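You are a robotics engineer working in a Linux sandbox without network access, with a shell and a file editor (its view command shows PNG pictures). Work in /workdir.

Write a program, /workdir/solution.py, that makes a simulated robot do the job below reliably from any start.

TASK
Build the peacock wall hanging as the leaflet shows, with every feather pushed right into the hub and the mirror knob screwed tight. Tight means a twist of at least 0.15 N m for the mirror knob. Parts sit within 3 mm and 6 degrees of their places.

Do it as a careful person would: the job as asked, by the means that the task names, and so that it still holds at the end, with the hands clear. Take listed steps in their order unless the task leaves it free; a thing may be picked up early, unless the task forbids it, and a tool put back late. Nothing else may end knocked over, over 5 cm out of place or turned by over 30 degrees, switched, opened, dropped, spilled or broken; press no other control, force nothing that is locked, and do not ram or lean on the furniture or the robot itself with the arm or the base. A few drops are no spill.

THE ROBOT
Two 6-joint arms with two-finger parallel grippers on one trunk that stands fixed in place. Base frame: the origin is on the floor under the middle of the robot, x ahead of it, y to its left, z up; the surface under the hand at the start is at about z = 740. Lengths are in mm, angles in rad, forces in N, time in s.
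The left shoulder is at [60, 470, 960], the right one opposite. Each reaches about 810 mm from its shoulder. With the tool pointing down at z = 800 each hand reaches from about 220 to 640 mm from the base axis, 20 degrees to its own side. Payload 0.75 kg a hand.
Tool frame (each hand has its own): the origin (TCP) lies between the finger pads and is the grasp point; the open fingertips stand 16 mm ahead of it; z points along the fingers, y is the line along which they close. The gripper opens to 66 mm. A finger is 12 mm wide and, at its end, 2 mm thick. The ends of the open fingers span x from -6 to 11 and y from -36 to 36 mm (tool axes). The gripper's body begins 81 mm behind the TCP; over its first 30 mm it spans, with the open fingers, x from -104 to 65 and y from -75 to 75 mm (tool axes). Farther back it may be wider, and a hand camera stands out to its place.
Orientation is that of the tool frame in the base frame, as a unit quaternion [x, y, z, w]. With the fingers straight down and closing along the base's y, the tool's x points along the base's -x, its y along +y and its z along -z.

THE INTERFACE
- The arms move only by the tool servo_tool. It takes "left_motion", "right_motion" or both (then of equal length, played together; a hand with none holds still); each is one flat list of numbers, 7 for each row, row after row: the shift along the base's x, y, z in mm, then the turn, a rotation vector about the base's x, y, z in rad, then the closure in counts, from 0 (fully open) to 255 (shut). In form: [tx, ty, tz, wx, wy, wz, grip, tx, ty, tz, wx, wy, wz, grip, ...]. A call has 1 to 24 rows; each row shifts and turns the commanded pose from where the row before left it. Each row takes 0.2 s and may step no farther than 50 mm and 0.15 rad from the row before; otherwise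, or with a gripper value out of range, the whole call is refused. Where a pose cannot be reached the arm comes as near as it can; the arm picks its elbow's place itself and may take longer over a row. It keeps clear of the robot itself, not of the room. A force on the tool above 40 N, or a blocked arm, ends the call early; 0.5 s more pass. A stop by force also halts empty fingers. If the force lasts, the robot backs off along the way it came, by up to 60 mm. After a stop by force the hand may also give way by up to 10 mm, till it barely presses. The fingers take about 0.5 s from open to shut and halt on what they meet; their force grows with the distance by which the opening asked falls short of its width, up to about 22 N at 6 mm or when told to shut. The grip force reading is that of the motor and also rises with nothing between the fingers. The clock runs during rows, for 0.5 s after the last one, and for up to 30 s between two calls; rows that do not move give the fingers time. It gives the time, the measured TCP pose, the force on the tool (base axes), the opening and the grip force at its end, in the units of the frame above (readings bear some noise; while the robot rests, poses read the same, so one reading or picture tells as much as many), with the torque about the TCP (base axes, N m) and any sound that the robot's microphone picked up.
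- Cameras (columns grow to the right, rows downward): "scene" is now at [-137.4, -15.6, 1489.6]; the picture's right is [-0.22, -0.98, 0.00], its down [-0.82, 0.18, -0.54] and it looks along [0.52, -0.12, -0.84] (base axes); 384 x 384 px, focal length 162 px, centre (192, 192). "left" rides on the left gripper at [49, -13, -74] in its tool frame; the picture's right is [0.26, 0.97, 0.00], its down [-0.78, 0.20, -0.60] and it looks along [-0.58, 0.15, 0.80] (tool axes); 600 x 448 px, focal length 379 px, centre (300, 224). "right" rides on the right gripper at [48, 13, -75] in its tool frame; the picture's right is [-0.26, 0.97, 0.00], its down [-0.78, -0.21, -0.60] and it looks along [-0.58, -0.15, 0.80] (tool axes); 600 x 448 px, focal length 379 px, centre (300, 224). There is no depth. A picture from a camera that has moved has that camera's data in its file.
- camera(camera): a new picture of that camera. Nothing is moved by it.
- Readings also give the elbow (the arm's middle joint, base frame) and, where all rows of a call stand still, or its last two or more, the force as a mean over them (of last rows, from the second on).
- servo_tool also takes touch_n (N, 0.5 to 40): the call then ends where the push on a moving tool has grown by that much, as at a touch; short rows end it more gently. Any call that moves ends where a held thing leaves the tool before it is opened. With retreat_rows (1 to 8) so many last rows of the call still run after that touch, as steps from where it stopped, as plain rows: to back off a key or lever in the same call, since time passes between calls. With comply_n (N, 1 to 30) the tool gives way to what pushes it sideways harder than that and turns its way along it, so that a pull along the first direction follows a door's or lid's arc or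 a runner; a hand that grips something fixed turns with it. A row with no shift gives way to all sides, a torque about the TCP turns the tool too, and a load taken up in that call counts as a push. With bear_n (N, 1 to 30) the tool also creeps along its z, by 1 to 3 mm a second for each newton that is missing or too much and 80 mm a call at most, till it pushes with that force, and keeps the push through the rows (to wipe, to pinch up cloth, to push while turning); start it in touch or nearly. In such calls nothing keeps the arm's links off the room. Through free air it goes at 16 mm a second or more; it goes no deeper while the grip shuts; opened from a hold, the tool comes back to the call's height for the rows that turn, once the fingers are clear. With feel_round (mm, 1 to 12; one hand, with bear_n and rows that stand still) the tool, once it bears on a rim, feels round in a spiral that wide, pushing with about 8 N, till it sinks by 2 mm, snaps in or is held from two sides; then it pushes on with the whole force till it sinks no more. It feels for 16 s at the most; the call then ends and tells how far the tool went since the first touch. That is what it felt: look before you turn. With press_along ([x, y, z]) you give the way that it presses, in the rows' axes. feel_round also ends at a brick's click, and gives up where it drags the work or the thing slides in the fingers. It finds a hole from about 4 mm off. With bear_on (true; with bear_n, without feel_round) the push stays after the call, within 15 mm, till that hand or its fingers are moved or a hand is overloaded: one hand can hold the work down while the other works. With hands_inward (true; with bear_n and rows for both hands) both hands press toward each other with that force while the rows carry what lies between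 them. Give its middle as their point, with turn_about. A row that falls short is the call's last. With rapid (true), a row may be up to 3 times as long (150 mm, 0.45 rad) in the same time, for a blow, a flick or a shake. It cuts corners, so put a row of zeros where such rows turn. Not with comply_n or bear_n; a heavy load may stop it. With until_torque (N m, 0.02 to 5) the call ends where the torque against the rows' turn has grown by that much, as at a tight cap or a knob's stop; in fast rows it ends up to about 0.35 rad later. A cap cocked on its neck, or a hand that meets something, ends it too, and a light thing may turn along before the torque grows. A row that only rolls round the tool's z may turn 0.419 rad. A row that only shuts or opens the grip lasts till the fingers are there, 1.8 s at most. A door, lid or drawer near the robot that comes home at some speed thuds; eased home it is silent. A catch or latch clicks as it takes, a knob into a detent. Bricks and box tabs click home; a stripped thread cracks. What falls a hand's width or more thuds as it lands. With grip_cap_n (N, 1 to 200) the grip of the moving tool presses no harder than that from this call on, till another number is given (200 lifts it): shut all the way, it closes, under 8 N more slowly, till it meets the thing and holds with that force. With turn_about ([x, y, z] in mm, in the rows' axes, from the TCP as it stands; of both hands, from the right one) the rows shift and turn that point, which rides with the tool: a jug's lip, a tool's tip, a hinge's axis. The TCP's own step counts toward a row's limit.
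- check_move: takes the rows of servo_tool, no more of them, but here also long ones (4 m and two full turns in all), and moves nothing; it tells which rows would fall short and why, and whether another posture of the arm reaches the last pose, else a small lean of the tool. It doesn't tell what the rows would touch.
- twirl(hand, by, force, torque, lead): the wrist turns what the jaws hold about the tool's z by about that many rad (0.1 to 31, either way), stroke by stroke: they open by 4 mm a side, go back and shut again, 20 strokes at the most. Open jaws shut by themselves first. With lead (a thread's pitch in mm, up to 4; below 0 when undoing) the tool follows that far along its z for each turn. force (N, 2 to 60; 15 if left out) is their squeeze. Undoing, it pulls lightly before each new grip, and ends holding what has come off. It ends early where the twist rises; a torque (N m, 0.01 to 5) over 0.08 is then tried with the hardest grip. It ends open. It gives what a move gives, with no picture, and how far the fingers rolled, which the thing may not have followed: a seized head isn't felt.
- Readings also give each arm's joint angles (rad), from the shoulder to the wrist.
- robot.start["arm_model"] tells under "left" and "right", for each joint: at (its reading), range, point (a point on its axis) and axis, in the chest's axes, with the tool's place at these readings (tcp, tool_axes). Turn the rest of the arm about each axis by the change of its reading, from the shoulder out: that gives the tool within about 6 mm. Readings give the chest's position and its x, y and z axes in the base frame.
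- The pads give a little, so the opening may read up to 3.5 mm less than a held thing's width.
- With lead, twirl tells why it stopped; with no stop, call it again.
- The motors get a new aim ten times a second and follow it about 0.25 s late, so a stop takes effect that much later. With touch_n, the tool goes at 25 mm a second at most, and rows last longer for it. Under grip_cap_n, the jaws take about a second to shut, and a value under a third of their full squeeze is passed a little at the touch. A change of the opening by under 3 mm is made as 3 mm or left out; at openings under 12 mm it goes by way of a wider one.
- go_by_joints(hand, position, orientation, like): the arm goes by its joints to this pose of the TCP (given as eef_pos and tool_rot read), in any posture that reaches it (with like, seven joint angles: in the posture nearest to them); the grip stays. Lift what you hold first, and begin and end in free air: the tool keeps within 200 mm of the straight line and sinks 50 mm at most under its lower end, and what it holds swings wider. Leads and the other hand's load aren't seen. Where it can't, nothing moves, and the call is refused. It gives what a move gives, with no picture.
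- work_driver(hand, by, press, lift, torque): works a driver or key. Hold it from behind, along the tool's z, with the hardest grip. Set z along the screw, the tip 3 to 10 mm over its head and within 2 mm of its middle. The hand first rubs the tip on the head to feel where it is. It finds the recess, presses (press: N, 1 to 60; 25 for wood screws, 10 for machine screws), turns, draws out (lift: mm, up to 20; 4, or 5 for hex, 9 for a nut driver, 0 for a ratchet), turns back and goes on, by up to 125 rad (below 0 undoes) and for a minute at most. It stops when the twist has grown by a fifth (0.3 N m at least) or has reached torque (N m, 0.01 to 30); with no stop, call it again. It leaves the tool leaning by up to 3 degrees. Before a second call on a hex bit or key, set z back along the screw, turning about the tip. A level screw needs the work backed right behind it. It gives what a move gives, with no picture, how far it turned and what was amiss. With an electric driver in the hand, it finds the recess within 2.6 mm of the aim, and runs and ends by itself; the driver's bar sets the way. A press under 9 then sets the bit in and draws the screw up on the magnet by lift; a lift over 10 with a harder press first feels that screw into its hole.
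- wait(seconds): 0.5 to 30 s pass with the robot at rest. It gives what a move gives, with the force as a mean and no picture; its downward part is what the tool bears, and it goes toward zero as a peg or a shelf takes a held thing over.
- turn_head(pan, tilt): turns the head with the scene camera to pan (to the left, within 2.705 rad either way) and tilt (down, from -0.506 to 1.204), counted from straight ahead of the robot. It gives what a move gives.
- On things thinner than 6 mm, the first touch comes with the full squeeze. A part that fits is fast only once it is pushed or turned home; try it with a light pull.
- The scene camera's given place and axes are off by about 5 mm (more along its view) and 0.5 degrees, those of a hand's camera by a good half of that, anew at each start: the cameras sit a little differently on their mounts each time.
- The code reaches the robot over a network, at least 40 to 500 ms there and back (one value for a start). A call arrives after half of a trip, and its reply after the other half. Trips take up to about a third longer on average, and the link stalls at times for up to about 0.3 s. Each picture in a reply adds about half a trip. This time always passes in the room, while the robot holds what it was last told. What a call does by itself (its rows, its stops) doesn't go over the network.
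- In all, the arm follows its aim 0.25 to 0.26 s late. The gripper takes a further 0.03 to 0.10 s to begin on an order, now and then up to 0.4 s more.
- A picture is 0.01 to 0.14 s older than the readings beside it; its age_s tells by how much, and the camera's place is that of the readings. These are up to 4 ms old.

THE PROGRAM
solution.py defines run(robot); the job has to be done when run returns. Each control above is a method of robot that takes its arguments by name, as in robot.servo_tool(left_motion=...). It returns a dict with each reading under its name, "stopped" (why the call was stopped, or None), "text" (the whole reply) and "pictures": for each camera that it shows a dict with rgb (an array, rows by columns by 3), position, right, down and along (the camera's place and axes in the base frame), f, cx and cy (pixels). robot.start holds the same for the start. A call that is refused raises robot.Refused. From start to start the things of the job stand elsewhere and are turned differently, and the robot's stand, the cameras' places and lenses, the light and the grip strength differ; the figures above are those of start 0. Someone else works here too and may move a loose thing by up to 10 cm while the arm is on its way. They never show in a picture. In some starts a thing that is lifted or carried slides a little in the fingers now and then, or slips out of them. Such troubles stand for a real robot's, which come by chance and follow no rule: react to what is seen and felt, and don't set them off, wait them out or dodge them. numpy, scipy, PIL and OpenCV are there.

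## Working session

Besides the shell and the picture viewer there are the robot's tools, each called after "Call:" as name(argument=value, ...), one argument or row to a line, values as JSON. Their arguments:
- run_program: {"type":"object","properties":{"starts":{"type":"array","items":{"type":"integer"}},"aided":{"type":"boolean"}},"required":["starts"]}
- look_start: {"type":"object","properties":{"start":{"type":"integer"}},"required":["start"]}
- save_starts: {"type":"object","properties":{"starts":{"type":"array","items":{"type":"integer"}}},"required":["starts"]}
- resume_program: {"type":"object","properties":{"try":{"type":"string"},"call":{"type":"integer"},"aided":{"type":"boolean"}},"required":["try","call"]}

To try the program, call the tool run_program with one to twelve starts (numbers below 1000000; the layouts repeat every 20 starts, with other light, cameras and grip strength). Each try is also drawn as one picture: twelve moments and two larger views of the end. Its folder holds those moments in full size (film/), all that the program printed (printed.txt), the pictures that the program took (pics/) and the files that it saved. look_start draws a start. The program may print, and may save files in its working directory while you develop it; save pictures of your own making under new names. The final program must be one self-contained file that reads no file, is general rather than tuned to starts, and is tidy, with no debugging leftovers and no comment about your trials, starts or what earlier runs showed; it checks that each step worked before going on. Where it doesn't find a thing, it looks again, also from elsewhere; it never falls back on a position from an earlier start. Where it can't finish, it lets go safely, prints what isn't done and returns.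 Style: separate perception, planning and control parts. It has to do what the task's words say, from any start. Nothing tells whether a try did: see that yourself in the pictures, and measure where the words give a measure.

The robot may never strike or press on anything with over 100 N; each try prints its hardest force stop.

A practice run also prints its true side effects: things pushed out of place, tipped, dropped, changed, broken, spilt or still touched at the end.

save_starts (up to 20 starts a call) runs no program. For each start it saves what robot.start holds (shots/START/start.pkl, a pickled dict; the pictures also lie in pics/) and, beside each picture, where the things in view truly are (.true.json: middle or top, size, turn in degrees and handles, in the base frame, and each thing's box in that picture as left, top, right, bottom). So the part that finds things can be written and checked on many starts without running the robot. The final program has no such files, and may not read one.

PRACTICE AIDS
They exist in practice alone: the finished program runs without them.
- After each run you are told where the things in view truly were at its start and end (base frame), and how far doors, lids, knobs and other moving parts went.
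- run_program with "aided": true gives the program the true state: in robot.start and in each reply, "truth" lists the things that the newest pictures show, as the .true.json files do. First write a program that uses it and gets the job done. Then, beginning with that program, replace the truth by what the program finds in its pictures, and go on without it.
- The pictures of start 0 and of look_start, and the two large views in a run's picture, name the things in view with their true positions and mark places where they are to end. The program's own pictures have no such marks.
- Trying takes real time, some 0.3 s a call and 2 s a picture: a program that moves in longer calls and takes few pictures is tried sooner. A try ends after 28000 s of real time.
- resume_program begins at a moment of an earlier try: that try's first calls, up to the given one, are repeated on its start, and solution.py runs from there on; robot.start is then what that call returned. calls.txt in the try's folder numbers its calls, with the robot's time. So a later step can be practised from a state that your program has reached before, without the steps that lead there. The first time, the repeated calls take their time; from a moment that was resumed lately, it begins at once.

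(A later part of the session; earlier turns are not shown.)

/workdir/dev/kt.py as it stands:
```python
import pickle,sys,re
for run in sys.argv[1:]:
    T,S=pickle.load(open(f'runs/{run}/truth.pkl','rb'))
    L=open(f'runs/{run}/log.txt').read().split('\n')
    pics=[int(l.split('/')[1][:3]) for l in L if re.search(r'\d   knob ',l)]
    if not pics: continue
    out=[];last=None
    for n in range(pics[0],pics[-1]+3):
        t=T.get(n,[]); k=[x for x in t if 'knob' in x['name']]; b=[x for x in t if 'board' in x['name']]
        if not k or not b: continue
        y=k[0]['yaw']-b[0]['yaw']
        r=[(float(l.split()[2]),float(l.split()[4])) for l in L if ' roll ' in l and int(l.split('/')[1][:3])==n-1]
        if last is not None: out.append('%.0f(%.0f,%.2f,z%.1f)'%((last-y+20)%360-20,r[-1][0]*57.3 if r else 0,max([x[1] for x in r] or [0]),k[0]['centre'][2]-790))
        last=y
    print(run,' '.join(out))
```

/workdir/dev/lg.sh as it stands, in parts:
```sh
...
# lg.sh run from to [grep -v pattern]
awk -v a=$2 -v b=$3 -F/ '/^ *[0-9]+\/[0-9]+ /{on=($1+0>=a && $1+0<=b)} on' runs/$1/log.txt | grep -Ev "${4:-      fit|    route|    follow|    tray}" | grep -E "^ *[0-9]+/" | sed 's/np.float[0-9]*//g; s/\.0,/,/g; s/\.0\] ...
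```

Call:
run_program(
  starts=[19,0,2,4,5,11,17,7,8,15],
  aided=true,
)

```text
start 19: the program ran to its end; ended at 4024 s after 1801 calls; force stops 0; side effects: none; picture: runs/033_start19/film.png
truly, at the start (base frame, mm): peacock board middle [496.0, -16.0, 766.0], turned -6.0 degrees; long feather middle [368.0, 312.0, 750.0], turned -87.0 degrees; short feather middle [381.0, -281.0, 750.0], turned 3.0 degrees; long feather middle [425.0, 315.0, 750.0], turned -87.0 degrees; short feather middle [383.0, -340.0, 750.0], turned 162.0 degrees; long feather middle [483.0, 318.0, 750.0], turned -87.0 degrees; short feather middle [387.0, -393.0, 750.0], turned 3.0 degrees; long feather middle [541.0, 322.0, 750.0], turned -87.0 degrees; short feather middle [391.0, -449.0, 750.0], turned 3.0 degrees; long feather middle [742.0, 288.0, 745.0], turned 136.0 degrees; peacock wing middle [494.0, -309.0, 750.0], turned -87.0 degrees; peacock wing middle [584.0, -255.0, 750.0], turned -162.0 degrees; peacock body middle [566.0, -422.0, 750.0], turned -87.0 degrees; long feather tray middle [483.0, 318.0, 746.0], turned -87.0 degrees; peacock piece tray middle [485.0, -359.0, 746.0], turned -87.0 degrees
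truly, at the end (base frame, mm): peacock board middle [387.0, -7.0, 766.0], turned -2.0 degrees; long feather middle [389.0, 33.0, 755.0], turned 89.0 degrees; short feather middle [332.0, -18.0, 755.0], turned 148.0 degrees; long feather middle [303.0, -34.0, 755.0], turned 168.0 degrees; short feather middle [365.0, 9.0, 755.0], turned 111.0 degrees; long feather middle [443.0, 11.0, 755.0], turned 48.0 degrees; short feather middle [409.0, 8.0, 755.0], turned 69.0 degrees; long feather middle [334.0, 15.0, 755.0], turned 128.0 degrees; short feather middle [442.0, -22.0, 755.0], turned 28.0 degrees; long feather middle [470.0, -40.0, 755.0], turned 8.0 degrees; peacock wing middle [355.0, -68.0, 770.0], turned -1.0 degrees; peacock wing middle [417.0, -70.0, 770.0], turned -2.0 degrees; peacock body middle [387.0, -38.0, 780.0], turned -2.0 degrees; peacock piece tray middle [379.0, -311.0, 746.0], turned -137.0 degrees; peacock leaflet middle [790.0, -36.0, 873.0], turned -92.0 degrees; long feather tray middle [483.0, 318.0, 746.0], turned -87.0 degrees
he knob
1402/419 the fingers missed the knob
1429/428 the fingers did not get round the knob
1454/437 the fingers did not get round the knob
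1482/446 the fingers missed the knob
1510/455 the fingers missed the knob
1537/464 the fingers missed the knob
1538/464 a step of the leaflet does not come to an end
1564/473 the fingers missed the knob
1592/482 the fingers missed the knob
1620/491 the fingers missed the knob
1648/500 the fingers missed the knob
1675/509 the fingers missed the knob
1702/518 the fingers missed the knob
1729/527 the fingers missed the knob
1748/533 the fingers missed the knob
1760/536 the fingers missed the knob
1787/545 the fingers missed the knob
1801/550 too many calls
{'enter short feather': 1, 'alias 0 2': 1, 'approach': 7} moves 84 [1801, 550] real 3102 cpu 330

start 0: the program ran to its end; ended at 1408 s after 802 calls; force stops 0; side effects: none; picture: runs/033_start0/film.png
truly, at the start (base frame, mm): peacock board middle [408.0, -76.0, 766.0], turned 9.0 degrees; long feather middle [252.0, 247.0, 750.0], turned -91.0 degrees; short feather middle [286.0, -267.0, 750.0], turned 167.0 degrees; long feather middle [310.0, 247.0, 750.0], turned -91.0 degrees; short feather middle [300.0, -322.0, 750.0], turned 0.0 degrees; long feather middle [368.0, 246.0, 750.0], turned -91.0 degrees; short feather middle [300.0, -378.0, 750.0], turned 0.0 degrees; long feather middle [426.0, 245.0, 750.0], turned -91.0 degrees; short feather middle [300.0, -434.0, 750.0], turned 0.0 degrees; long feather middle [645.0, 282.0, 745.0], turned -51.0 degrees; peacock wing middle [411.0, -301.0, 750.0], turned -90.0 degrees; peacock wing middle [499.0, -303.0, 750.0], turned -90.0 degrees; peacock body middle [477.0, -417.0, 750.0], turned -90.0 degrees; mirror knob middle [374.0, -416.0, 752.0], turned -90.0 degrees; long feather tray middle [368.0, 246.0, 746.0], turned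 -91.0 degrees; peacock piece tray middle [400.0, -350.0, 746.0], turned -90.0 degrees
truly, at the end (base frame, mm): peacock board middle [359.0, -79.0, 766.0], turned 5.0 degrees; long feather middle [356.0, -39.0, 755.0], turned 94.0 degrees; long feather middle [278.0, -115.0, 755.0], turned 174.0 degrees; long feather middle [303.0, -63.0, 755.0], turned 134.0 degrees; short feather middle [335.0, -65.0, 755.0], turned 115.0 degrees; long feather middle [410.0, -54.0, 755.0], turned 56.0 degrees; long feather middle [444.0, -102.0, 755.0], turned 15.0 degrees; peacock wing middle [333.0, -143.0, 770.0], turned 5.0 degrees; peacock wing middle [394.0, -138.0, 770.0], turned 4.0 degrees; peacock body middle [362.0, -110.0, 780.0], turned 4.0 degrees; peacock piece tray middle [400.0, -350.0, 746.0], turned -90.0 degrees; long feather tray middle [368.0, 246.0, 746.0], turned -91.0 degrees
 802/203 The peacock is built, and its knob is tight.
{'approach': 3, 'refit short feather': 1, 'refit long feather': 2} moves 27 [802, 203] real 2098 cpu 90

start 2: the program ran to its end; ended at 1413 s after 865 calls; force stops 0; side effects: none; picture: runs/033_start2/film.png
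truly, at the start (base frame, mm): peacock board middle [412.0, 76.0, 766.0], turned -15.0 degrees; long feather middle [276.0, 454.0, 750.0], turned -103.0 degrees; short feather middle [309.0, -177.0, 750.0], turned -56.0 degrees; long feather middle [333.0, 441.0, 750.0], turned -103.0 degrees; short feather middle [286.0, -234.0, 750.0], turned -7.0 degrees; long feather middle [389.0, 428.0, 750.0], turned -103.0 degrees; short feather middle [279.0, -290.0, 750.0], turned -7.0 degrees; long feather middle [446.0, 415.0, 750.0], turned -103.0 degrees; short feather middle [272.0, -345.0, 750.0], turned -7.0 degrees; long feather middle [502.0, 401.0, 750.0], turned -103.0 degrees; peacock wing middle [400.0, -206.0, 750.0], turned 151.0 degrees; peacock wing middle [488.0, -204.0, 750.0], turned 139.0 degrees; peacock body middle [449.0, -351.0, 750.0], turned -97.0 degrees; mirror knob middle [348.0, -337.0, 752.0], turned -97.0 degrees; peacock piece tray middle [382.0, -274.0, 746.0], turned -97.0 degrees; long feather tray middle [389.0, 428.0, 746.0], turned -103.0 degrees
truly, at the end (base frame, mm): peacock board middle [388.0, 101.0, 766.0], turned -18.0 degrees; long feather middle [344.0, 138.0, 755.0], turned 111.0 degrees; short feather middle [437.0, 73.0, 755.0], turned 14.0 degrees; long feather middle [447.0, 103.0, 755.0], turned 31.0 degrees; short feather middle [414.0, 110.0, 755.0], turned 54.0 degrees; long feather middle [459.0, 47.0, 755.0], turned -8.0 degrees; short feather middle [372.0, 122.0, 755.0], turned 92.0 degrees; long feather middle [401.0, 139.0, 755.0], turned 72.0 degrees; short feather middle [332.0, 106.0, 755.0], turned 132.0 degrees; long feather middle [298.0, 99.0, 755.0], turned 152.0 degrees; peacock wing middle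 [340.0, 52.0, 770.0], turned -19.0 degrees; peacock wing middle [399.0, 33.0, 770.0], turned -18.0 degrees; peacock body middle [380.0, 72.0, 780.0], turned -18.0 degrees; mirror knob middle [371.0, 47.0, 792.0], turned -101.0 degrees; long feather tray middle [389.0, 428.0, 746.0], turned -103.0 degrees; peacock piece tray middle [382.0, -274.0, 746.0], turned -97.0 degrees
 565/183 the board does not show
 865/219 The peacock is built, and its knob is tight.
{'approach': 2, 'press short feather': 1, 'enter long feather': 2, 'refit short feather': 5, 'refit long feather': 3} moves 29 [865, 219] real 2314 cpu 82

start 4: the program ran to its end; ended at 1471 s after 835 calls; force stops 0; side effects: none; picture: runs/033_start4/film.png
truly, at the start (base frame, mm): peacock board middle [428.0, -32.0, 766.0], turned -25.0 degrees; long feather middle [332.0, 273.0, 750.0], turned -81.0 degrees; short feather middle [331.0, -268.0, 750.0], turned -84.0 degrees; long feather middle [389.0, 282.0, 750.0], turned -81.0 degrees; short feather middle [322.0, -327.0, 750.0], turned -5.0 degrees; long feather middle [446.0, 291.0, 750.0], turned -81.0 degrees; short feather middle [317.0, -382.0, 750.0], turned -5.0 degrees; long feather middle [504.0, 301.0, 750.0], turned -81.0 degrees; short feather middle [312.0, -438.0, 750.0], turned -5.0 degrees; long feather middle [561.0, 310.0, 750.0], turned -81.0 degrees; peacock wing middle [423.0, -291.0, 750.0], turned 63.0 degrees; peacock wing middle [519.0, -308.0, 750.0], turned -30.0 degrees; peacock body middle [490.0, -437.0, 750.0], turned -95.0 degrees; mirror knob middle [388.0, -427.0, 752.0], turned -95.0 degrees; long feather tray middle [446.0, 291.0, 746.0], turned -81.0 degrees; peacock piece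 tray middle [419.0, -363.0, 746.0], turned -95.0 degrees
truly, at the end (base frame, mm): peacock board middle [386.0, -88.0, 766.0], turned -27.0 degrees; long feather middle [347.0, -46.0, 755.0], turned 102.0 degrees; long feather middle [447.0, -153.0, 755.0], turned -17.0 degrees; long feather middle [444.0, -94.0, 755.0], turned 24.0 degrees; short feather middle [331.0, -75.0, 755.0], turned 122.0 degrees; long feather middle [403.0, -52.0, 755.0], turned 65.0 degrees; long feather middle [298.0, -77.0, 755.0], turned 142.0 degrees; peacock wing middle [330.0, -130.0, 770.0], turned -26.0 degrees; peacock wing middle [386.0, -157.0, 770.0], turned -26.0 degrees; peacock body middle [373.0, -116.0, 780.0], turned -27.0 degrees; peacock piece tray middle [419.0, -364.0, 746.0], turned -95.0 degrees; long feather tray middle [447.0, 291.0, 746.0], turned -81.0 degrees
 498/152 the left wing is not where it was
 835/213 The peacock is built, and its knob is tight.
{'press short feather': 1, 'refit short feather': 2, 'alias 0 1': 1, 'refit long feather': 1} moves 27 [835, 213] real 2155 cpu 86

start 5: the program ran to its end; ended at 1320 s after 702 calls; force stops 0; side effects: none; picture: runs/033_start5/film.png
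truly, at the start (base frame, mm): peacock board middle [450.0, 102.0, 766.0], turned 10.0 degrees; long feather middle [322.0, 421.0, 750.0], turned -97.0 degrees; short feather middle [353.0, -171.0, 750.0], turned 169.0 degrees; long feather middle [380.0, 413.0, 750.0], turned -97.0 degrees; short feather middle [346.0, -222.0, 750.0], turned -4.0 degrees; long feather middle [437.0, 406.0, 750.0], turned -97.0 degrees; short feather middle [342.0, -278.0, 750.0], turned -4.0 degrees; long feather middle [495.0, 399.0, 750.0], turned -97.0 degrees; short feather middle [339.0, -334.0, 750.0], turned -4.0 degrees; long feather middle [553.0, 391.0, 750.0], turned -97.0 degrees; peacock wing middle [454.0, -250.0, 750.0], turned -106.0 degrees; peacock wing middle [552.0, -187.0, 750.0], turned -135.0 degrees; peacock body middle [516.0, -328.0, 750.0], turned -94.0 degrees; mirror knob middle [414.0, -320.0, 752.0], turned -94.0 degrees; peacock piece tray middle [444.0, -256.0, 746.0], turned -94.0 degrees; long feather tray middle [437.0, 406.0, 746.0], turned -97.0 degrees
truly, at the end (base frame, mm): peacock board middle [374.0, 73.0, 766.0], turned 5.0 degrees; long feather middle [427.0, 98.0, 755.0], turned 54.0 degrees; short feather middle [351.0, 87.0, 755.0], turned 114.0 degrees; long feather middle [317.0, 90.0, 755.0], turned 135.0 degrees; short feather middle [394.0, 91.0, 755.0], turned 76.0 degrees; long feather middle [461.0, 51.0, 755.0], turned 15.0 degrees; short feather middle [430.0, 66.0, 755.0], turned 35.0 degrees; long feather middle [371.0, 113.0, 755.0], turned 94.0 degrees; short feather middle [320.0, 56.0, 755.0], turned 155.0 degrees; long feather middle [292.0, 35.0, 755.0], turned 177.0 degrees; peacock wing middle [348.0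, 9.0, 770.0], turned 5.0 degrees; peacock wing middle [410.0, 14.0, 770.0], turned 4.0 degrees; peacock body middle [377.0, 43.0, 780.0], turned 5.0 degrees; mirror knob middle [379.0, 17.0, 792.0], turned -110.0 degrees; long feather tray middle [438.0, 406.0, 746.0], turned -97.0 degrees; peacock piece tray middle [444.0, -256.0, 746.0], turned -94.0 degrees
 419/135 a pose is out of reach
 702/171 The peacock is built, and its knob is tight.
{'press short feather': 1, 'enter short feather': 5} moves 19 [702, 171] real 2083 cpu 67

start 11: the program ran to its end; ended at 1225 s after 703 calls; force stops 0; side effects: none; picture: runs/033_start11/film.png
truly, at the start (base frame, mm): peacock board middle [472.0, 29.0, 766.0], turned -95.0 degrees; long feather middle [339.0, 379.0, 750.0], turned -100.0 degrees; short feather middle [331.0, -205.0, 750.0], turned -176.0 degrees; long feather middle [397.0, 369.0, 750.0], turned -100.0 degrees; short feather middle [350.0, -272.0, 750.0], turned 0.0 degrees; long feather middle [454.0, 359.0, 750.0], turned -100.0 degrees; short feather middle [350.0, -328.0, 750.0], turned 0.0 degrees; long feather middle [511.0, 348.0, 750.0], turned -100.0 degrees; short feather middle [350.0, -384.0, 750.0], turned 0.0 degrees; long feather middle [568.0, 338.0, 750.0], turned -100.0 degrees; peacock wing middle [448.0, -222.0, 750.0], turned -1.0 degrees; peacock wing middle [533.0, -281.0, 750.0], turned -32.0 degrees; peacock body middle [527.0, -367.0, 750.0], turned -90.0 degrees; mirror knob middle [424.0, -366.0, 752.0], turned -90.0 degrees; peacock piece tray middle [450.0, -300.0, 746.0], turned -90.0 degrees; long feather tray middle [454.0, 358.0, 746.0], turned -100.0 degrees
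truly, at the end (base frame, mm): peacock board middle [336.0, 56.0, 766.0], turned -94.0 degrees; long feather middle [312.0, 141.0, 755.0], turned 76.0 degrees; short feather middle [327.0, 112.0, 755.0], turned 56.0 degrees; long feather middle [359.0, 109.0, 755.0], turned 36.0 degrees; short feather middle [350.0, 33.0, 755.0], turned -23.0 degrees; long feather middle [353.0, -1.0, 755.0], turned -43.0 degrees; short feather middle [320.0, 1.0, 755.0], turned -62.0 degrees; long feather middle [376.0, 53.0, 755.0], turned -3.0 degrees; short feather middle [353.0, 77.0, 755.0], turned 17.0 degrees; long feather middle [301.0, -26.0, 755.0], turned -84.0 degrees; peacock wing middle [276.0, 91.0, 770.0], turned -94.0 degrees; peacock wing middle [272.0, 28.0, 770.0], turned -94.0 degrees; peacock body middle [306.0, 56.0, 780.0], turned -94.0 degrees; mirror knob middle [279.0, 59.0, 792.0], turned -93.0 degrees; long feather tray middle [454.0, 359.0, 746.0], turned -100.0 degrees; peacock piece tray middle [450.0, -300.0, 746.0], turned -90.0 degrees
 404/129 stopped in row 8 (right hand): the held thing left the tool; the c
 703/170 The peacock is built, and its knob is tight.
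{} moves 19 [703, 170] real 1999 cpu 69

start 17: the program ran to its end; ended at 1231 s after 740 calls; force stops 0; side effects: none; picture: runs/033_start17/film.png
truly, at the start (base frame, mm): peacock board middle [416.0, 78.0, 766.0], turned -88.0 degrees; long feather middle [337.0, 431.0, 750.0], turned -104.0 degrees; short feather middle [363.0, -169.0, 750.0], turned 0.0 degrees; long feather middle [393.0, 417.0, 750.0], turned -104.0 degrees; short feather middle [363.0, -225.0, 750.0], turned 0.0 degrees; long feather middle [449.0, 404.0, 750.0], turned -104.0 degrees; short feather middle [364.0, -281.0, 750.0], turned 0.0 degrees; long feather middle [506.0, 390.0, 750.0], turned -104.0 degrees; short feather middle [364.0, -337.0, 750.0], turned 0.0 degrees; long feather middle [579.0, 427.0, 750.0], turned -80.0 degrees; peacock wing middle [454.0, -200.0, 750.0], turned -176.0 degrees; peacock wing middle [539.0, -220.0, 750.0], turned 45.0 degrees; peacock body middle [541.0, -319.0, 750.0], turned -90.0 degrees; mirror knob middle [438.0, -319.0, 752.0], turned -90.0 degrees; long feather tray middle [449.0, 404.0, 746.0], turned -104.0 degrees; peacock piece tray middle [464.0, -253.0, 746.0], turned -90.0 degrees
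truly, at the end (base frame, mm): peacock board middle [315.0, 50.0, 766.0], turned -90.0 degrees; long feather middle [336.0, 105.0, 755.0], turned 39.0 degrees; short feather middle [303.0, 106.0, 755.0], turned 60.0 degrees; long feather middle [335.0, -4.0, 755.0], turned -40.0 degrees; short feather middle [330.0, 29.0, 755.0], turned -18.0 degrees; long feather middle [356.0, 50.0, 755.0], turned 0.0 degrees; short feather middle [330.0, 72.0, 755.0], turned 20.0 degrees; long feather middle [286.0, 134.0, 755.0], turned 79.0 degrees; short feather middle [303.0, -5.0, 755.0], turned -59.0 degrees; long feather middle [285.0, -34.0, 755.0], turned -80.0 degrees; peacock wing middle [253.0, 82.0, 770.0], turned -90.0 degrees; peacock wing middle [253.0, 19.0, 770.0], turned -90.0 degrees; peacock body middle [285.0, 49.0, 780.0], turned -90.0 degrees; mirror knob middle [258.0, 50.0, 791.0], turned -106.0 degrees; long feather tray middle [449.0, 404.0, 746.0], turned -104.0 degrees; peacock piece tray middle [464.0, -253.0, 746.0], turned -90.0 degrees
 146/051 the short feather does not go in
 258/087 the long feather is not where it was
 740/196 The peacock is built, and its knob is tight.
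{'enter short feather': 9} moves 20 [740, 196] real 1889 cpu 74

start 7: the program ran to its end; ended at 1834 s after 924 calls; force stops 0; side effects: none; picture: runs/033_start7/film.png
truly, at the start (base frame, mm): peacock board middle [492.0, -14.0, 766.0], turned 173.0 degrees; long feather middle [370.0, 341.0, 750.0], turned -96.0 degrees; short feather middle [411.0, -282.0, 750.0], turned -3.0 degrees; long feather middle [428.0, 336.0, 750.0], turned -96.0 degrees; short feather middle [408.0, -338.0, 750.0], turned -3.0 degrees; long feather middle [486.0, 330.0, 750.0], turned -96.0 degrees; short feather middle [405.0, -394.0, 750.0], turned -3.0 degrees; long feather middle [543.0, 324.0, 750.0], turned -96.0 degrees; short feather middle [402.0, -450.0, 750.0], turned -3.0 degrees; long feather middle [719.0, 305.0, 745.0], turned -126.0 degrees; peacock wing middle [494.0, -283.0, 750.0], turned 159.0 degrees; peacock wing middle [588.0, -279.0, 750.0], turned -116.0 degrees; peacock body middle [579.0, -443.0, 750.0], turned -93.0 degrees; mirror knob middle [477.0, -436.0, 752.0], turned -93.0 degrees; long feather tray middle [486.0, 330.0, 746.0], turned -96.0 degrees; peacock piece tray middle [507.0, -371.0, 746.0], turned -93.0 degrees
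truly, at the end (base frame, mm): peacock board middle [361.0, 21.0, 766.0], turned 176.0 degrees; long feather middle [306.0, 5.0, 755.0], turned -133.0 degrees; short feather middle [418.0, 30.0, 755.0], turned -35.0 degrees; long feather middle [279.0, 57.0, 755.0], turned -174.0 degrees; short feather middle [307.0, 38.0, 755.0], turned -154.0 degrees; long feather middle [446.0, 46.0, 755.0], turned -14.0 degrees; short feather middle [338.0, 8.0, 755.0], turned -112.0 degrees; long feather middle [413.0, -4.0, 755.0], turned -55.0 degrees; short feather middle [382.0, 5.0, 755.0], turned -73.0 degrees; long feather middle [358.0, -19.0, 755.0], turned -94.0 degrees; peacock wing middle [396.0, 81.0, 770.0], turned 176.0 degrees; peacock wing middle [334.0, 85.0, 770.0], turned 176.0 degrees; peacock body middle [361.0, 52.0, 780.0], turned 176.0 degrees; mirror knob middle [365.0, 78.0, 792.0], turned -113.0 degrees; peacock piece tray middle [507.0, -371.0, 746.0], turned -93.0 degrees; long feather tray middle [486.0, 330.0, 746.0], turned -96.0 degrees
 102/031 the short feather is not where it was
 402/125 the board does not show
 924/225 The peacock is built, and its knob is tight.
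{'alias 0 6': 1, 'alias 0 2': 1, 'refit long feather': 4, 'alias 0 8': 1, 'press long feather': 1, 'press left wing': 2, 'enter right wing': 2, 'press right wing': 1, 'refit body': 1} moves 29 [924, 225] real 2804 cpu 100

start 8: the program ran to its end; ended at 1720 s after 965 calls; force stops 0; side effects: none; picture: runs/033_start8/film.png
truly, at the start (base frame, mm): peacock board middle [437.0, 41.0, 766.0], turned -160.0 degrees; long feather middle [328.0, 380.0, 750.0], turned -99.0 degrees; short feather middle [327.0, -179.0, 750.0], turned 1.0 degrees; long feather middle [385.0, 371.0, 750.0], turned -99.0 degrees; short feather middle [328.0, -235.0, 750.0], turned 1.0 degrees; long feather middle [443.0, 362.0, 750.0], turned -99.0 degrees; short feather middle [329.0, -291.0, 750.0], turned 1.0 degrees; long feather middle [500.0, 354.0, 750.0], turned -99.0 degrees; short feather middle [330.0, -347.0, 750.0], turned 1.0 degrees; long feather middle [557.0, 345.0, 750.0], turned -99.0 degrees; peacock wing middle [426.0, -177.0, 750.0], turned -76.0 degrees; peacock wing middle [527.0, -212.0, 750.0], turned -89.0 degrees; peacock body middle [506.0, -327.0, 750.0], turned -89.0 degrees; mirror knob middle [404.0, -327.0, 752.0], turned -89.0 degrees; long feather tray middle [443.0, 362.0, 746.0], turned -99.0 degrees; peacock piece tray middle [429.0, -261.0, 746.0], turned -89.0 degrees
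truly, at the end (base frame, mm): peacock board middle [384.0, 53.0, 766.0], turned -154.0 degrees; long feather middle [445.0, 117.0, 755.0], turned 15.0 degrees; short feather middle [371.0, 29.0, 755.0], turned -82.0 degrees; long feather middle [344.0, 10.0, 755.0], turned -103.0 degrees; short feather middle [410.0, 49.0, 755.0], turned -45.0 degrees; long feather middle [441.0, 59.0, 755.0], turned -25.0 degrees; short feather middle [427.0, 89.0, 755.0], turned -5.0 degrees; long feather middle [296.0, 43.0, 755.0], turned -143.0 degrees; short feather middle [327.0, 40.0, 755.0], turned -125.0 degrees; long feather middle [401.0, 17.0, 755.0], turned -64.0 degrees; peacock wing middle [384.0, 123.0, 770.0], turned -153.0 degrees; peacock wing middle [328.0, 95.0, 770.0], turned -154.0 degrees; peacock body middle [369.0, 80.0, 780.0], turned -154.0 degrees; mirror knob middle [358.0, 104.0, 792.0], turned -80.0 degrees; long feather tray middle [443.0, 362.0, 746.0], turned -99.0 degrees; peacock piece tray middle [429.0, -261.0, 746.0], turned -89.0 degrees
 185/059 stopped in row 11 (left hand): the held thing left the tool; the c
 326/102 the long feather is not where it was
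 457/134 the left wing does not go in
 585/169 a pose is out of reach
 965/214 The peacock is built, and its knob is tight.
{'alias 10 13': 1, 'alias 12 15': 1, 'alias 0 1': 1, 'enter left wing': 4} moves 24 [965, 214] real 2715 cpu 93

start 15: the program ran to its end; ended at 1598 s after 794 calls; force stops 0; side effects: none; picture: runs/033_start15/film.png
truly, at the start (base frame, mm): peacock board middle [456.0, 67.0, 766.0], turned -90.0 degrees; long feather middle [346.0, 400.0, 750.0], turned -91.0 degrees; short feather middle [381.0, -195.0, 750.0], turned 29.0 degrees; long feather middle [404.0, 399.0, 750.0], turned -91.0 degrees; short feather middle [397.0, -244.0, 750.0], turned 2.0 degrees; long feather middle [462.0, 397.0, 750.0], turned -91.0 degrees; short feather middle [399.0, -300.0, 750.0], turned 2.0 degrees; long feather middle [520.0, 396.0, 750.0], turned -91.0 degrees; short feather middle [400.0, -356.0, 750.0], turned 2.0 degrees; long feather middle [687.0, 409.0, 745.0], turned -85.0 degrees; peacock wing middle [478.0, -218.0, 750.0], turned 29.0 degrees; peacock wing middle [562.0, -178.0, 750.0], turned 70.0 degrees; peacock body middle [576.0, -335.0, 750.0], turned -88.0 degrees; mirror knob middle [474.0, -336.0, 752.0], turned -88.0 degrees; peacock piece tray middle [498.0, -270.0, 746.0], turned -88.0 degrees; long feather tray middle [462.0, 397.0, 746.0], turned -91.0 degrees
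truly, at the end (base frame, mm): peacock board middle [342.0, 70.0, 766.0], turned -97.0 degrees; long feather middle [383.0, 66.0, 755.0], turned -7.0 degrees; short feather middle [355.0, 48.0, 755.0], turned -25.0 degrees; long feather middle [356.0, 14.0, 755.0], turned -46.0 degrees; short feather middle [324.0, 17.0, 755.0], turned -64.0 degrees; long feather middle [368.0, 122.0, 755.0], turned 33.0 degrees; short feather middle [337.0, 127.0, 755.0], turned 52.0 degrees; long feather middle [323.0, 157.0, 755.0], turned 72.0 degrees; short feather middle [360.0, 90.0, 755.0], turned 13.0 degrees; long feather middle [303.0, -9.0, 755.0], turned -87.0 degrees; peacock wing middle [284.0, 109.0, 770.0], turned -96.0 degrees; peacock wing middle [277.0, 47.0, 770.0], turned -96.0 degrees; peacock body middle [312.0, 73.0, 779.0], turned -97.0 degrees; mirror knob middle [286.0, 77.0, 791.0], turned -110.0 degrees; long feather tray middle [462.0, 397.0, 746.0], turned -91.0 degrees; peacock piece tray middle [498.0, -270.0, 746.0], turned -88.0 degrees
 794/199 The peacock is built, and its knob is tight.
{'approach': 3, 'enter long feather': 1, 'refit long feather': 3} moves 26 [794, 199] real 2837 cpu 79
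```

```bash
cd /workdir && grep -E "MOVE|PRINT|STOP|EXAMINED|  holding" runs/033_start19/log.txt | sed 's/np.float[0-9]*//g; s/ feather/F/g; s/  */ /g' | cut -c1-150 | head -60; python3 dev/kt.py $(cd runs; ls -d 033_start*)
```

```text
 39/017 MOVE right board [493.2 -56.8 751.3 | 0.0 0.0 -5.7] w6 lean(2 10) cost 0.4 [453.2 -50.1 751.3 | 0.0 0.0 -5.7] 
 52/020 MOVE right board [462.6 -56.8 751.3 | 0.0 0.0 -5.7] w6 lean(0 0) cost 0.2 [422.6 -96.8 751.3 | 0.0 0.0 -5.7] 
 65/023 MOVE right board [425.9 -96.9 751.2 | 0.0 0.0 -4.0] w6 lean(0 0) cost 0.0 [385.9 -116.9 751.2 | 0.0 0.0 -4.0] 
 78/026 MOVE right board [389.7 -119.2 751.1 | 0.0 0.0 -4.2] w6 lean(0 -0) cost 0.0 [379.7 -89.2 751.1 | 0.0 0.0 -4.2] 
 92/029 MOVE right board [387.7 -96.5 751.2 | 0.0 0.0 -3.7] w6 lean(0 -0) cost 0.0 [367.7 -56.5 751.2 | 0.0 0.0 -3.7] 
 105/032 MOVE right shortF [416.0 -346.4 745.0 | 0.0 0.0 162.5] w24 lean(0 -0) cost 0.1 seat 2 
 130/040 MOVE right shortF [351.0 -279.9 745.6 | 0.0 0.0 3.8] w24 lean(0 -0) cost 0.0 seat 3 
 160/050 MOVE right shortF [360.6 -448.5 745.3 | 0.0 0.0 3.5] w24 lean(10 2) cost 1.6 seat 0 
 186/058 MOVE right shortF [457.4 -377.3 745.0 | -0.0 -0.0 -166.6] w7 lean(0 -0) cost 5.5 [297.3 44.0 750.0 | 0.0 0.0 30.0] 
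 191/060 PRINT Setback: the shortF is not where it was
 202/064 MOVE right shortF [356.9 -390.9 744.9 | 0.0 0.0 3.6] w24 lean(10 -0) cost 1.2 seat 1 
 232/074 MOVE left longF [365.9 368.4 745.2 | 0.0 0.0 -86.7] w30 lean(0 -0) cost 0.0 seat 6 
 257/082 MOVE left longF [538.8 379.3 744.4 | 0.0 0.0 -86.6] w30 lean(0 -0) cost 0.0 seat 7 
 282/090 MOVE left longF [422.6 372.3 744.4 | 0.0 0.0 -86.3] w30 lean(0 -0) cost 0.0 seat 8 
 306/098 MOVE left longF [780.6 256.6 739.7 | 0.0 0.0 136.2] w30 lean(-30 0) cost 11.1 [295.0 -263.0 740.0 | 0.0 0.0 90.0] 
 324/102 MOVE right longF [296.4 -263.4 740.0 | 0.0 0.0 90.1] w30 lean(20 -0) cost 3.1 seat 4 
 351/110 MOVE right board [376.7 -72.3 751.6 | 0.0 0.0 -2.1] w6 lean(0 -0) cost 0.0 [376.7 -52.3 751.6 | 0.0 0.0 -2.1] 
 364/113 MOVE right board [381.6 -60.2 751.6 | 0.0 0.0 -1.8] w6 lean(0 -0) cost 0.0 [381.6 -40.2 751.6 | 0.0 0.0 -1.8] 
 377/116 MOVE left longF [480.2 375.6 744.3 | 0.0 0.0 -86.7] w30 lean(0 -0) cost 0.1 seat 5 
 410/127 MOVE right left wing [513.9 -336.4 745.3 | 0.0 0.0 -86.8] w40 lean(-0 0) cost 0.0 seat 10 
 432/135 MOVE right right wing [621.9 -258.7 744.7 | -0.0 -0.0 -162.1] w0 lean(-20 -0) cost -1.4 [601.9 -293.3 744.7 | -0.0 -0.0 -162.1] 
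 437/136 holding [591.5 -252.5 772.4 | -26.3 158.0 4.6] [-0.2 -0.2 0.2 | -0.1 0.2 0.2] [-9.0, -4.3, 13.5]
 439/136 MOVE right right wing [601.9 -293.3 744.7 | -0.0 -0.0 -162.1] w42 lean(0 0) cost 0.3 seat 9 
 441/137 MOVE right right wing [619.3 -249.0 745.1 | -0.0 -0.0 -149.7] w0 lean(-20 -0) cost -1.5 [599.3 -283.7 745.1 | -0.0 -0.0 -149.7] 
 446/138 holding [589.1 -249.6 772.3 | -43.4 154.6 7.7] [-3.1 -0.1 0.4 | -0.1 0.4 0.4] [-9.0, -3.6, 17.0]
 448/138 MOVE right right wing [599.3 -283.7 745.1 | -0.0 -0.0 -149.7] w40 lean(0 0) cost 0.0 seat 9 
 450/139 MOVE right right wing [620.3 -254.2 744.9 | -0.0 -0.0 -154.6] w0 lean(-20 -0) cost -1.5 [600.3 -288.8 744.9 | -0.0 -0.0 -154.6] 
 455/140 holding [590.3 -251.8 772.5 | -36.3 156.2 6.4] [0.1 1.3 0.4 | -0.1 0.0 0.3] [-8.6, -4.4, 14.0]
 457/140 MOVE right right wing [600.3 -288.8 744.9 | -0.0 -0.0 -154.6] w42 lean(0 0) cost 0.3 seat 9 
 459/141 MOVE right right wing [616.9 -248.6 745.1 | -0.0 -0.0 -146.5] w0 lean(-20 -0) cost -1.6 [596.9 -283.2 745.1 | -0.0 -0.0 -146.5] 
 464/142 holding [586.5 -251.5 772.4 | -46.3 153.8 8.2] [-1.5 -1.6 1.1 | -0.1 0.4 -0.1] [-7.4, -3.8, 16.6]
 466/142 MOVE right right wing [596.9 -283.2 745.1 | -0.0 -0.0 -146.5] w40 lean(0 0) cost 0.0 seat 9 
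 468/143 MOVE right right wing [617.3 -251.0 744.9 | -0.0 -0.0 -149.0] w0 lean(-20 -0) cost -1.6 [597.3 -285.6 744.9 | -0.0 -0.0 -149.0] 
 473/144 holding [586.9 -252.6 772.3 | -43.4 154.6 7.7] [0.4 -0.1 1.5 | 0.1 -0.3 0.1] [-10.0, -2.9, 13.9]
 475/144 MOVE right right wing [597.3 -285.6 744.9 | -0.0 -0.0 -149.0] w40 lean(0 0) cost 0.0 seat 9 
 477/145 MOVE right right wing [617.4 -253.2 745.2 | -0.0 -0.0 -151.4] w0 lean(-20 -0) cost -1.6 [597.4 -287.8 745.2 | -0.0 -0.0 -151.4] 
 482/146 holding [587.1 -253.3 772.4 | -38.8 155.7 6.8] [-1.7 0.3 1.1 | 0.1 0.5 0.1] [-6.6, -1.8, 16.9]
 484/146 MOVE right right wing [597.4 -287.8 745.2 | -0.0 -0.0 -151.4] w40 lean(0 0) cost 0.0 seat 9 
 486/147 MOVE right right wing [617.8 -255.3 744.9 | -0.0 -0.0 -153.3] w0 lean(-20 -0) cost -1.6 [597.8 -289.9 744.9 | -0.0 -0.0 -153.3] 
 491/148 holding [587.3 -254.4 772.4 | -36.5 156.2 6.4] [-0.3 0.4 1.3 | 0.1 -0.0 -0.1] [-8.3, -4.1, 14.2]
 493/148 MOVE right right wing [597.8 -289.9 744.9 | -0.0 -0.0 -153.3] w40 lean(0 0) cost 0.0 seat 9 
 495/149 MOVE right right wing [614.1 -249.6 745.4 | -0.0 -0.0 -143.7] w44 lean(-21 1) cost 11.2 [548.0 -301.5 745.0 | 0.0 0.0 90.0] 
 501/151 PRINT Setback: the fingers did not get round the right wing
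 509/154 EXAMINED right wing area 1785 tilt 1 [613.8 -251.2 745.1 | 0.7 0.6 -144.8] 0.0 745.0
 509/154 MOVE right right wing [613.8 -251.2 745.1 | 0.7 0.6 -144.8] w42 lean(0 -0) cost 8.4 [533.5 -283.0 745.0 | 0.0 0.0 0.0] TUMBLED
 514/154 PRINT Setback: the fingers did not get round the right wing
 521/157 EXAMINED right wing area 1822 tilt 0 [614.0 -250.4 745.4 | 0.5 -0.2 -144.1] 1.0 745.0
 521/157 MOVE right right wing [614.0 -250.4 745.4 | 0.5 -0.2 -144.1] w42 lean(0 -0) cost 7.9 [533.5 -283.0 745.0 | 0.0 0.0 0.0] TUMBLED
 544/160 EXAMINED right wing area 2034 tilt 159 [559.7 -298.7 769.0 | 156.8 44.1 20.4] 16.0 752.0
 551/163 EXAMINED right wing area 1618 tilt 166 [582.2 -407.6 768.5 | 164.3 26.9 -3.4] 15.0 744.0
 557/166 EXAMINED right wing area 1497 tilt 179 [590.8 -314.5 776.3 | -83.6 157.8 0.1] 1.0 765.0
 557/166 MOVE right right wing [590.8 -314.5 776.3 | -83.6 157.8 0.1] w40 lean(26 -35) cost 5.1 [563.5 -343.0 745.0 | 0.0 0.0 0.0] TUMBLED
 562/166 PRINT Setback: the fingers missed the right wing
 570/169 EXAMINED right wing area 1836 tilt 179 [490.0 -376.7 756.2 | 168.4 61.7 -1.7] 1.0 745.0
 577/172 EXAMINED right wing area 1824 tilt 180 [489.4 -376.7 755.8 | 169.8 59.6 -0.7] 0.0 746.0
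 577/172 MOVE right right wing [489.4 -376.7 755.8 | 169.8 59.6 -0.7] w40 lean(23 -31) cost 6.7 [473.5 -313.0 745.0 | 0.0 0.0 0.0] TUMBLED
 599/175 EXAMINED right wing area 2105 tilt 165 [505.8 -264.3 764.0 | -108.7 124.7 1.8] 10.0 746.0
 606/178 EXAMINED right wing area 1816 tilt 168 [506.5 -263.6 762.5 | -109.7 127.9 0.1] 8.0 746.0
 606/178 MOVE right right wing [506.5 -263.6 762.5 | -109.7 127.9 0.1] w44 lean(47 -6) cost 5.9 [504.0 -264.2 745.0 | 0.0 0.0 -60.0] TUMBLED
 629/181 EXAMINED right wing area 1686 tilt 8 [544.3 -282.4 754.1 | 8.5 0.0 -97.0] 9.0 745.0
033_start0 102(103,0.18,z7.0) 303(309,0.18,z6.0) 308(309,0.17,z6.0) 310(309,0.15,z5.0) 312(309,0.16,z4.0) 316(309,0.19,z3.0) 314(309,0.20,z2.0) 199(215,0.42,z2.0) 0(26,0.41,z2.0) 0(0,0.00,z2.0)
033_start11 307(309,0.16,z7.0) 94(103,0.16,z6.0) 292(309,0.17,z6.0) 312(309,0.14,z5.0) 316(309,0.17,z4.0) 315(309,0.18,z3.0) 315(309,0.16,z2.0) 213(232,0.42,z2.0) 0(43,0.37,z2.0) 0(0,0.00,z2.0)
033_start15 303(309,0.13,z7.0) 299(309,0.16,z6.0) 312(309,0.16,z5.0) 311(309,0.12,z4.0) 134(129,0.12,z4.0) 315(309,0.16,z3.0) 314(309,0.17,z2.0) 187(189,0.43,z1.0) 0(0,0.00,z1.0)
033_start17 309(309,0.11,z7.0) 294(309,0.12,z6.0) 310(309,0.13,z5.0) 312(309,0.14,z4.0) 312(309,0.15,z3.0) 315(309,0.16,z2.0) 317(309,0.30,z2.0) 4(26,0.34,z1.0) 0(0,0.00,z1.0)
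033_start2 310(309,0.14,z7.0) 312(309,0.16,z6.0) 310(309,0.16,z5.0) 308(309,0.15,z4.0) 301(309,0.17,z3.0) 302(309,0.16,z2.0) 311(309,0.23,z2.0) 7(26,0.31,z2.0) 1(26,0.31,z2.0) 0(0,0.00,z2.0)
033_start4 306(309,0.11,z7.0) 310(309,0.18,z6.0) 312(309,0.12,z5.0) 312(309,0.14,z4.0) 315(309,0.17,z3.0) 316(309,0.14,z2.0) 293(292,0.42,z2.0) 0(0,0.00,z2.0)
033_start5 303(309,0.12,z7.0) 310(309,0.14,z6.0) 311(309,0.11,z5.0) 313(309,0.14,z4.0) 315(309,0.14,z3.0) 314(309,0.15,z2.0) 311(309,0.44,z2.0) 0(0,0.00,z2.0)
033_start7 312(309,0.13,z7.0) 312(309,0.14,z6.0) 314(309,0.11,z5.0) 318(309,0.13,z4.0) 316(309,0.16,z3.0) 314(309,0.15,z2.0) 277(292,0.33,z2.0) 17(34,0.36,z2.0) 0(0,0.00,z2.0)
033_start8 312(309,0.16,z7.0) 309(309,0.14,z6.0) 294(309,0.17,z5.0) 313(309,0.19,z4.0) 178(172,0.23,z4.0) 136(129,0.15,z3.0) 320(309,0.18,z2.0) 306(309,0.41,z2.0) 0(34,0.42,z2.0) 0(0,0.00,z2.0)
```

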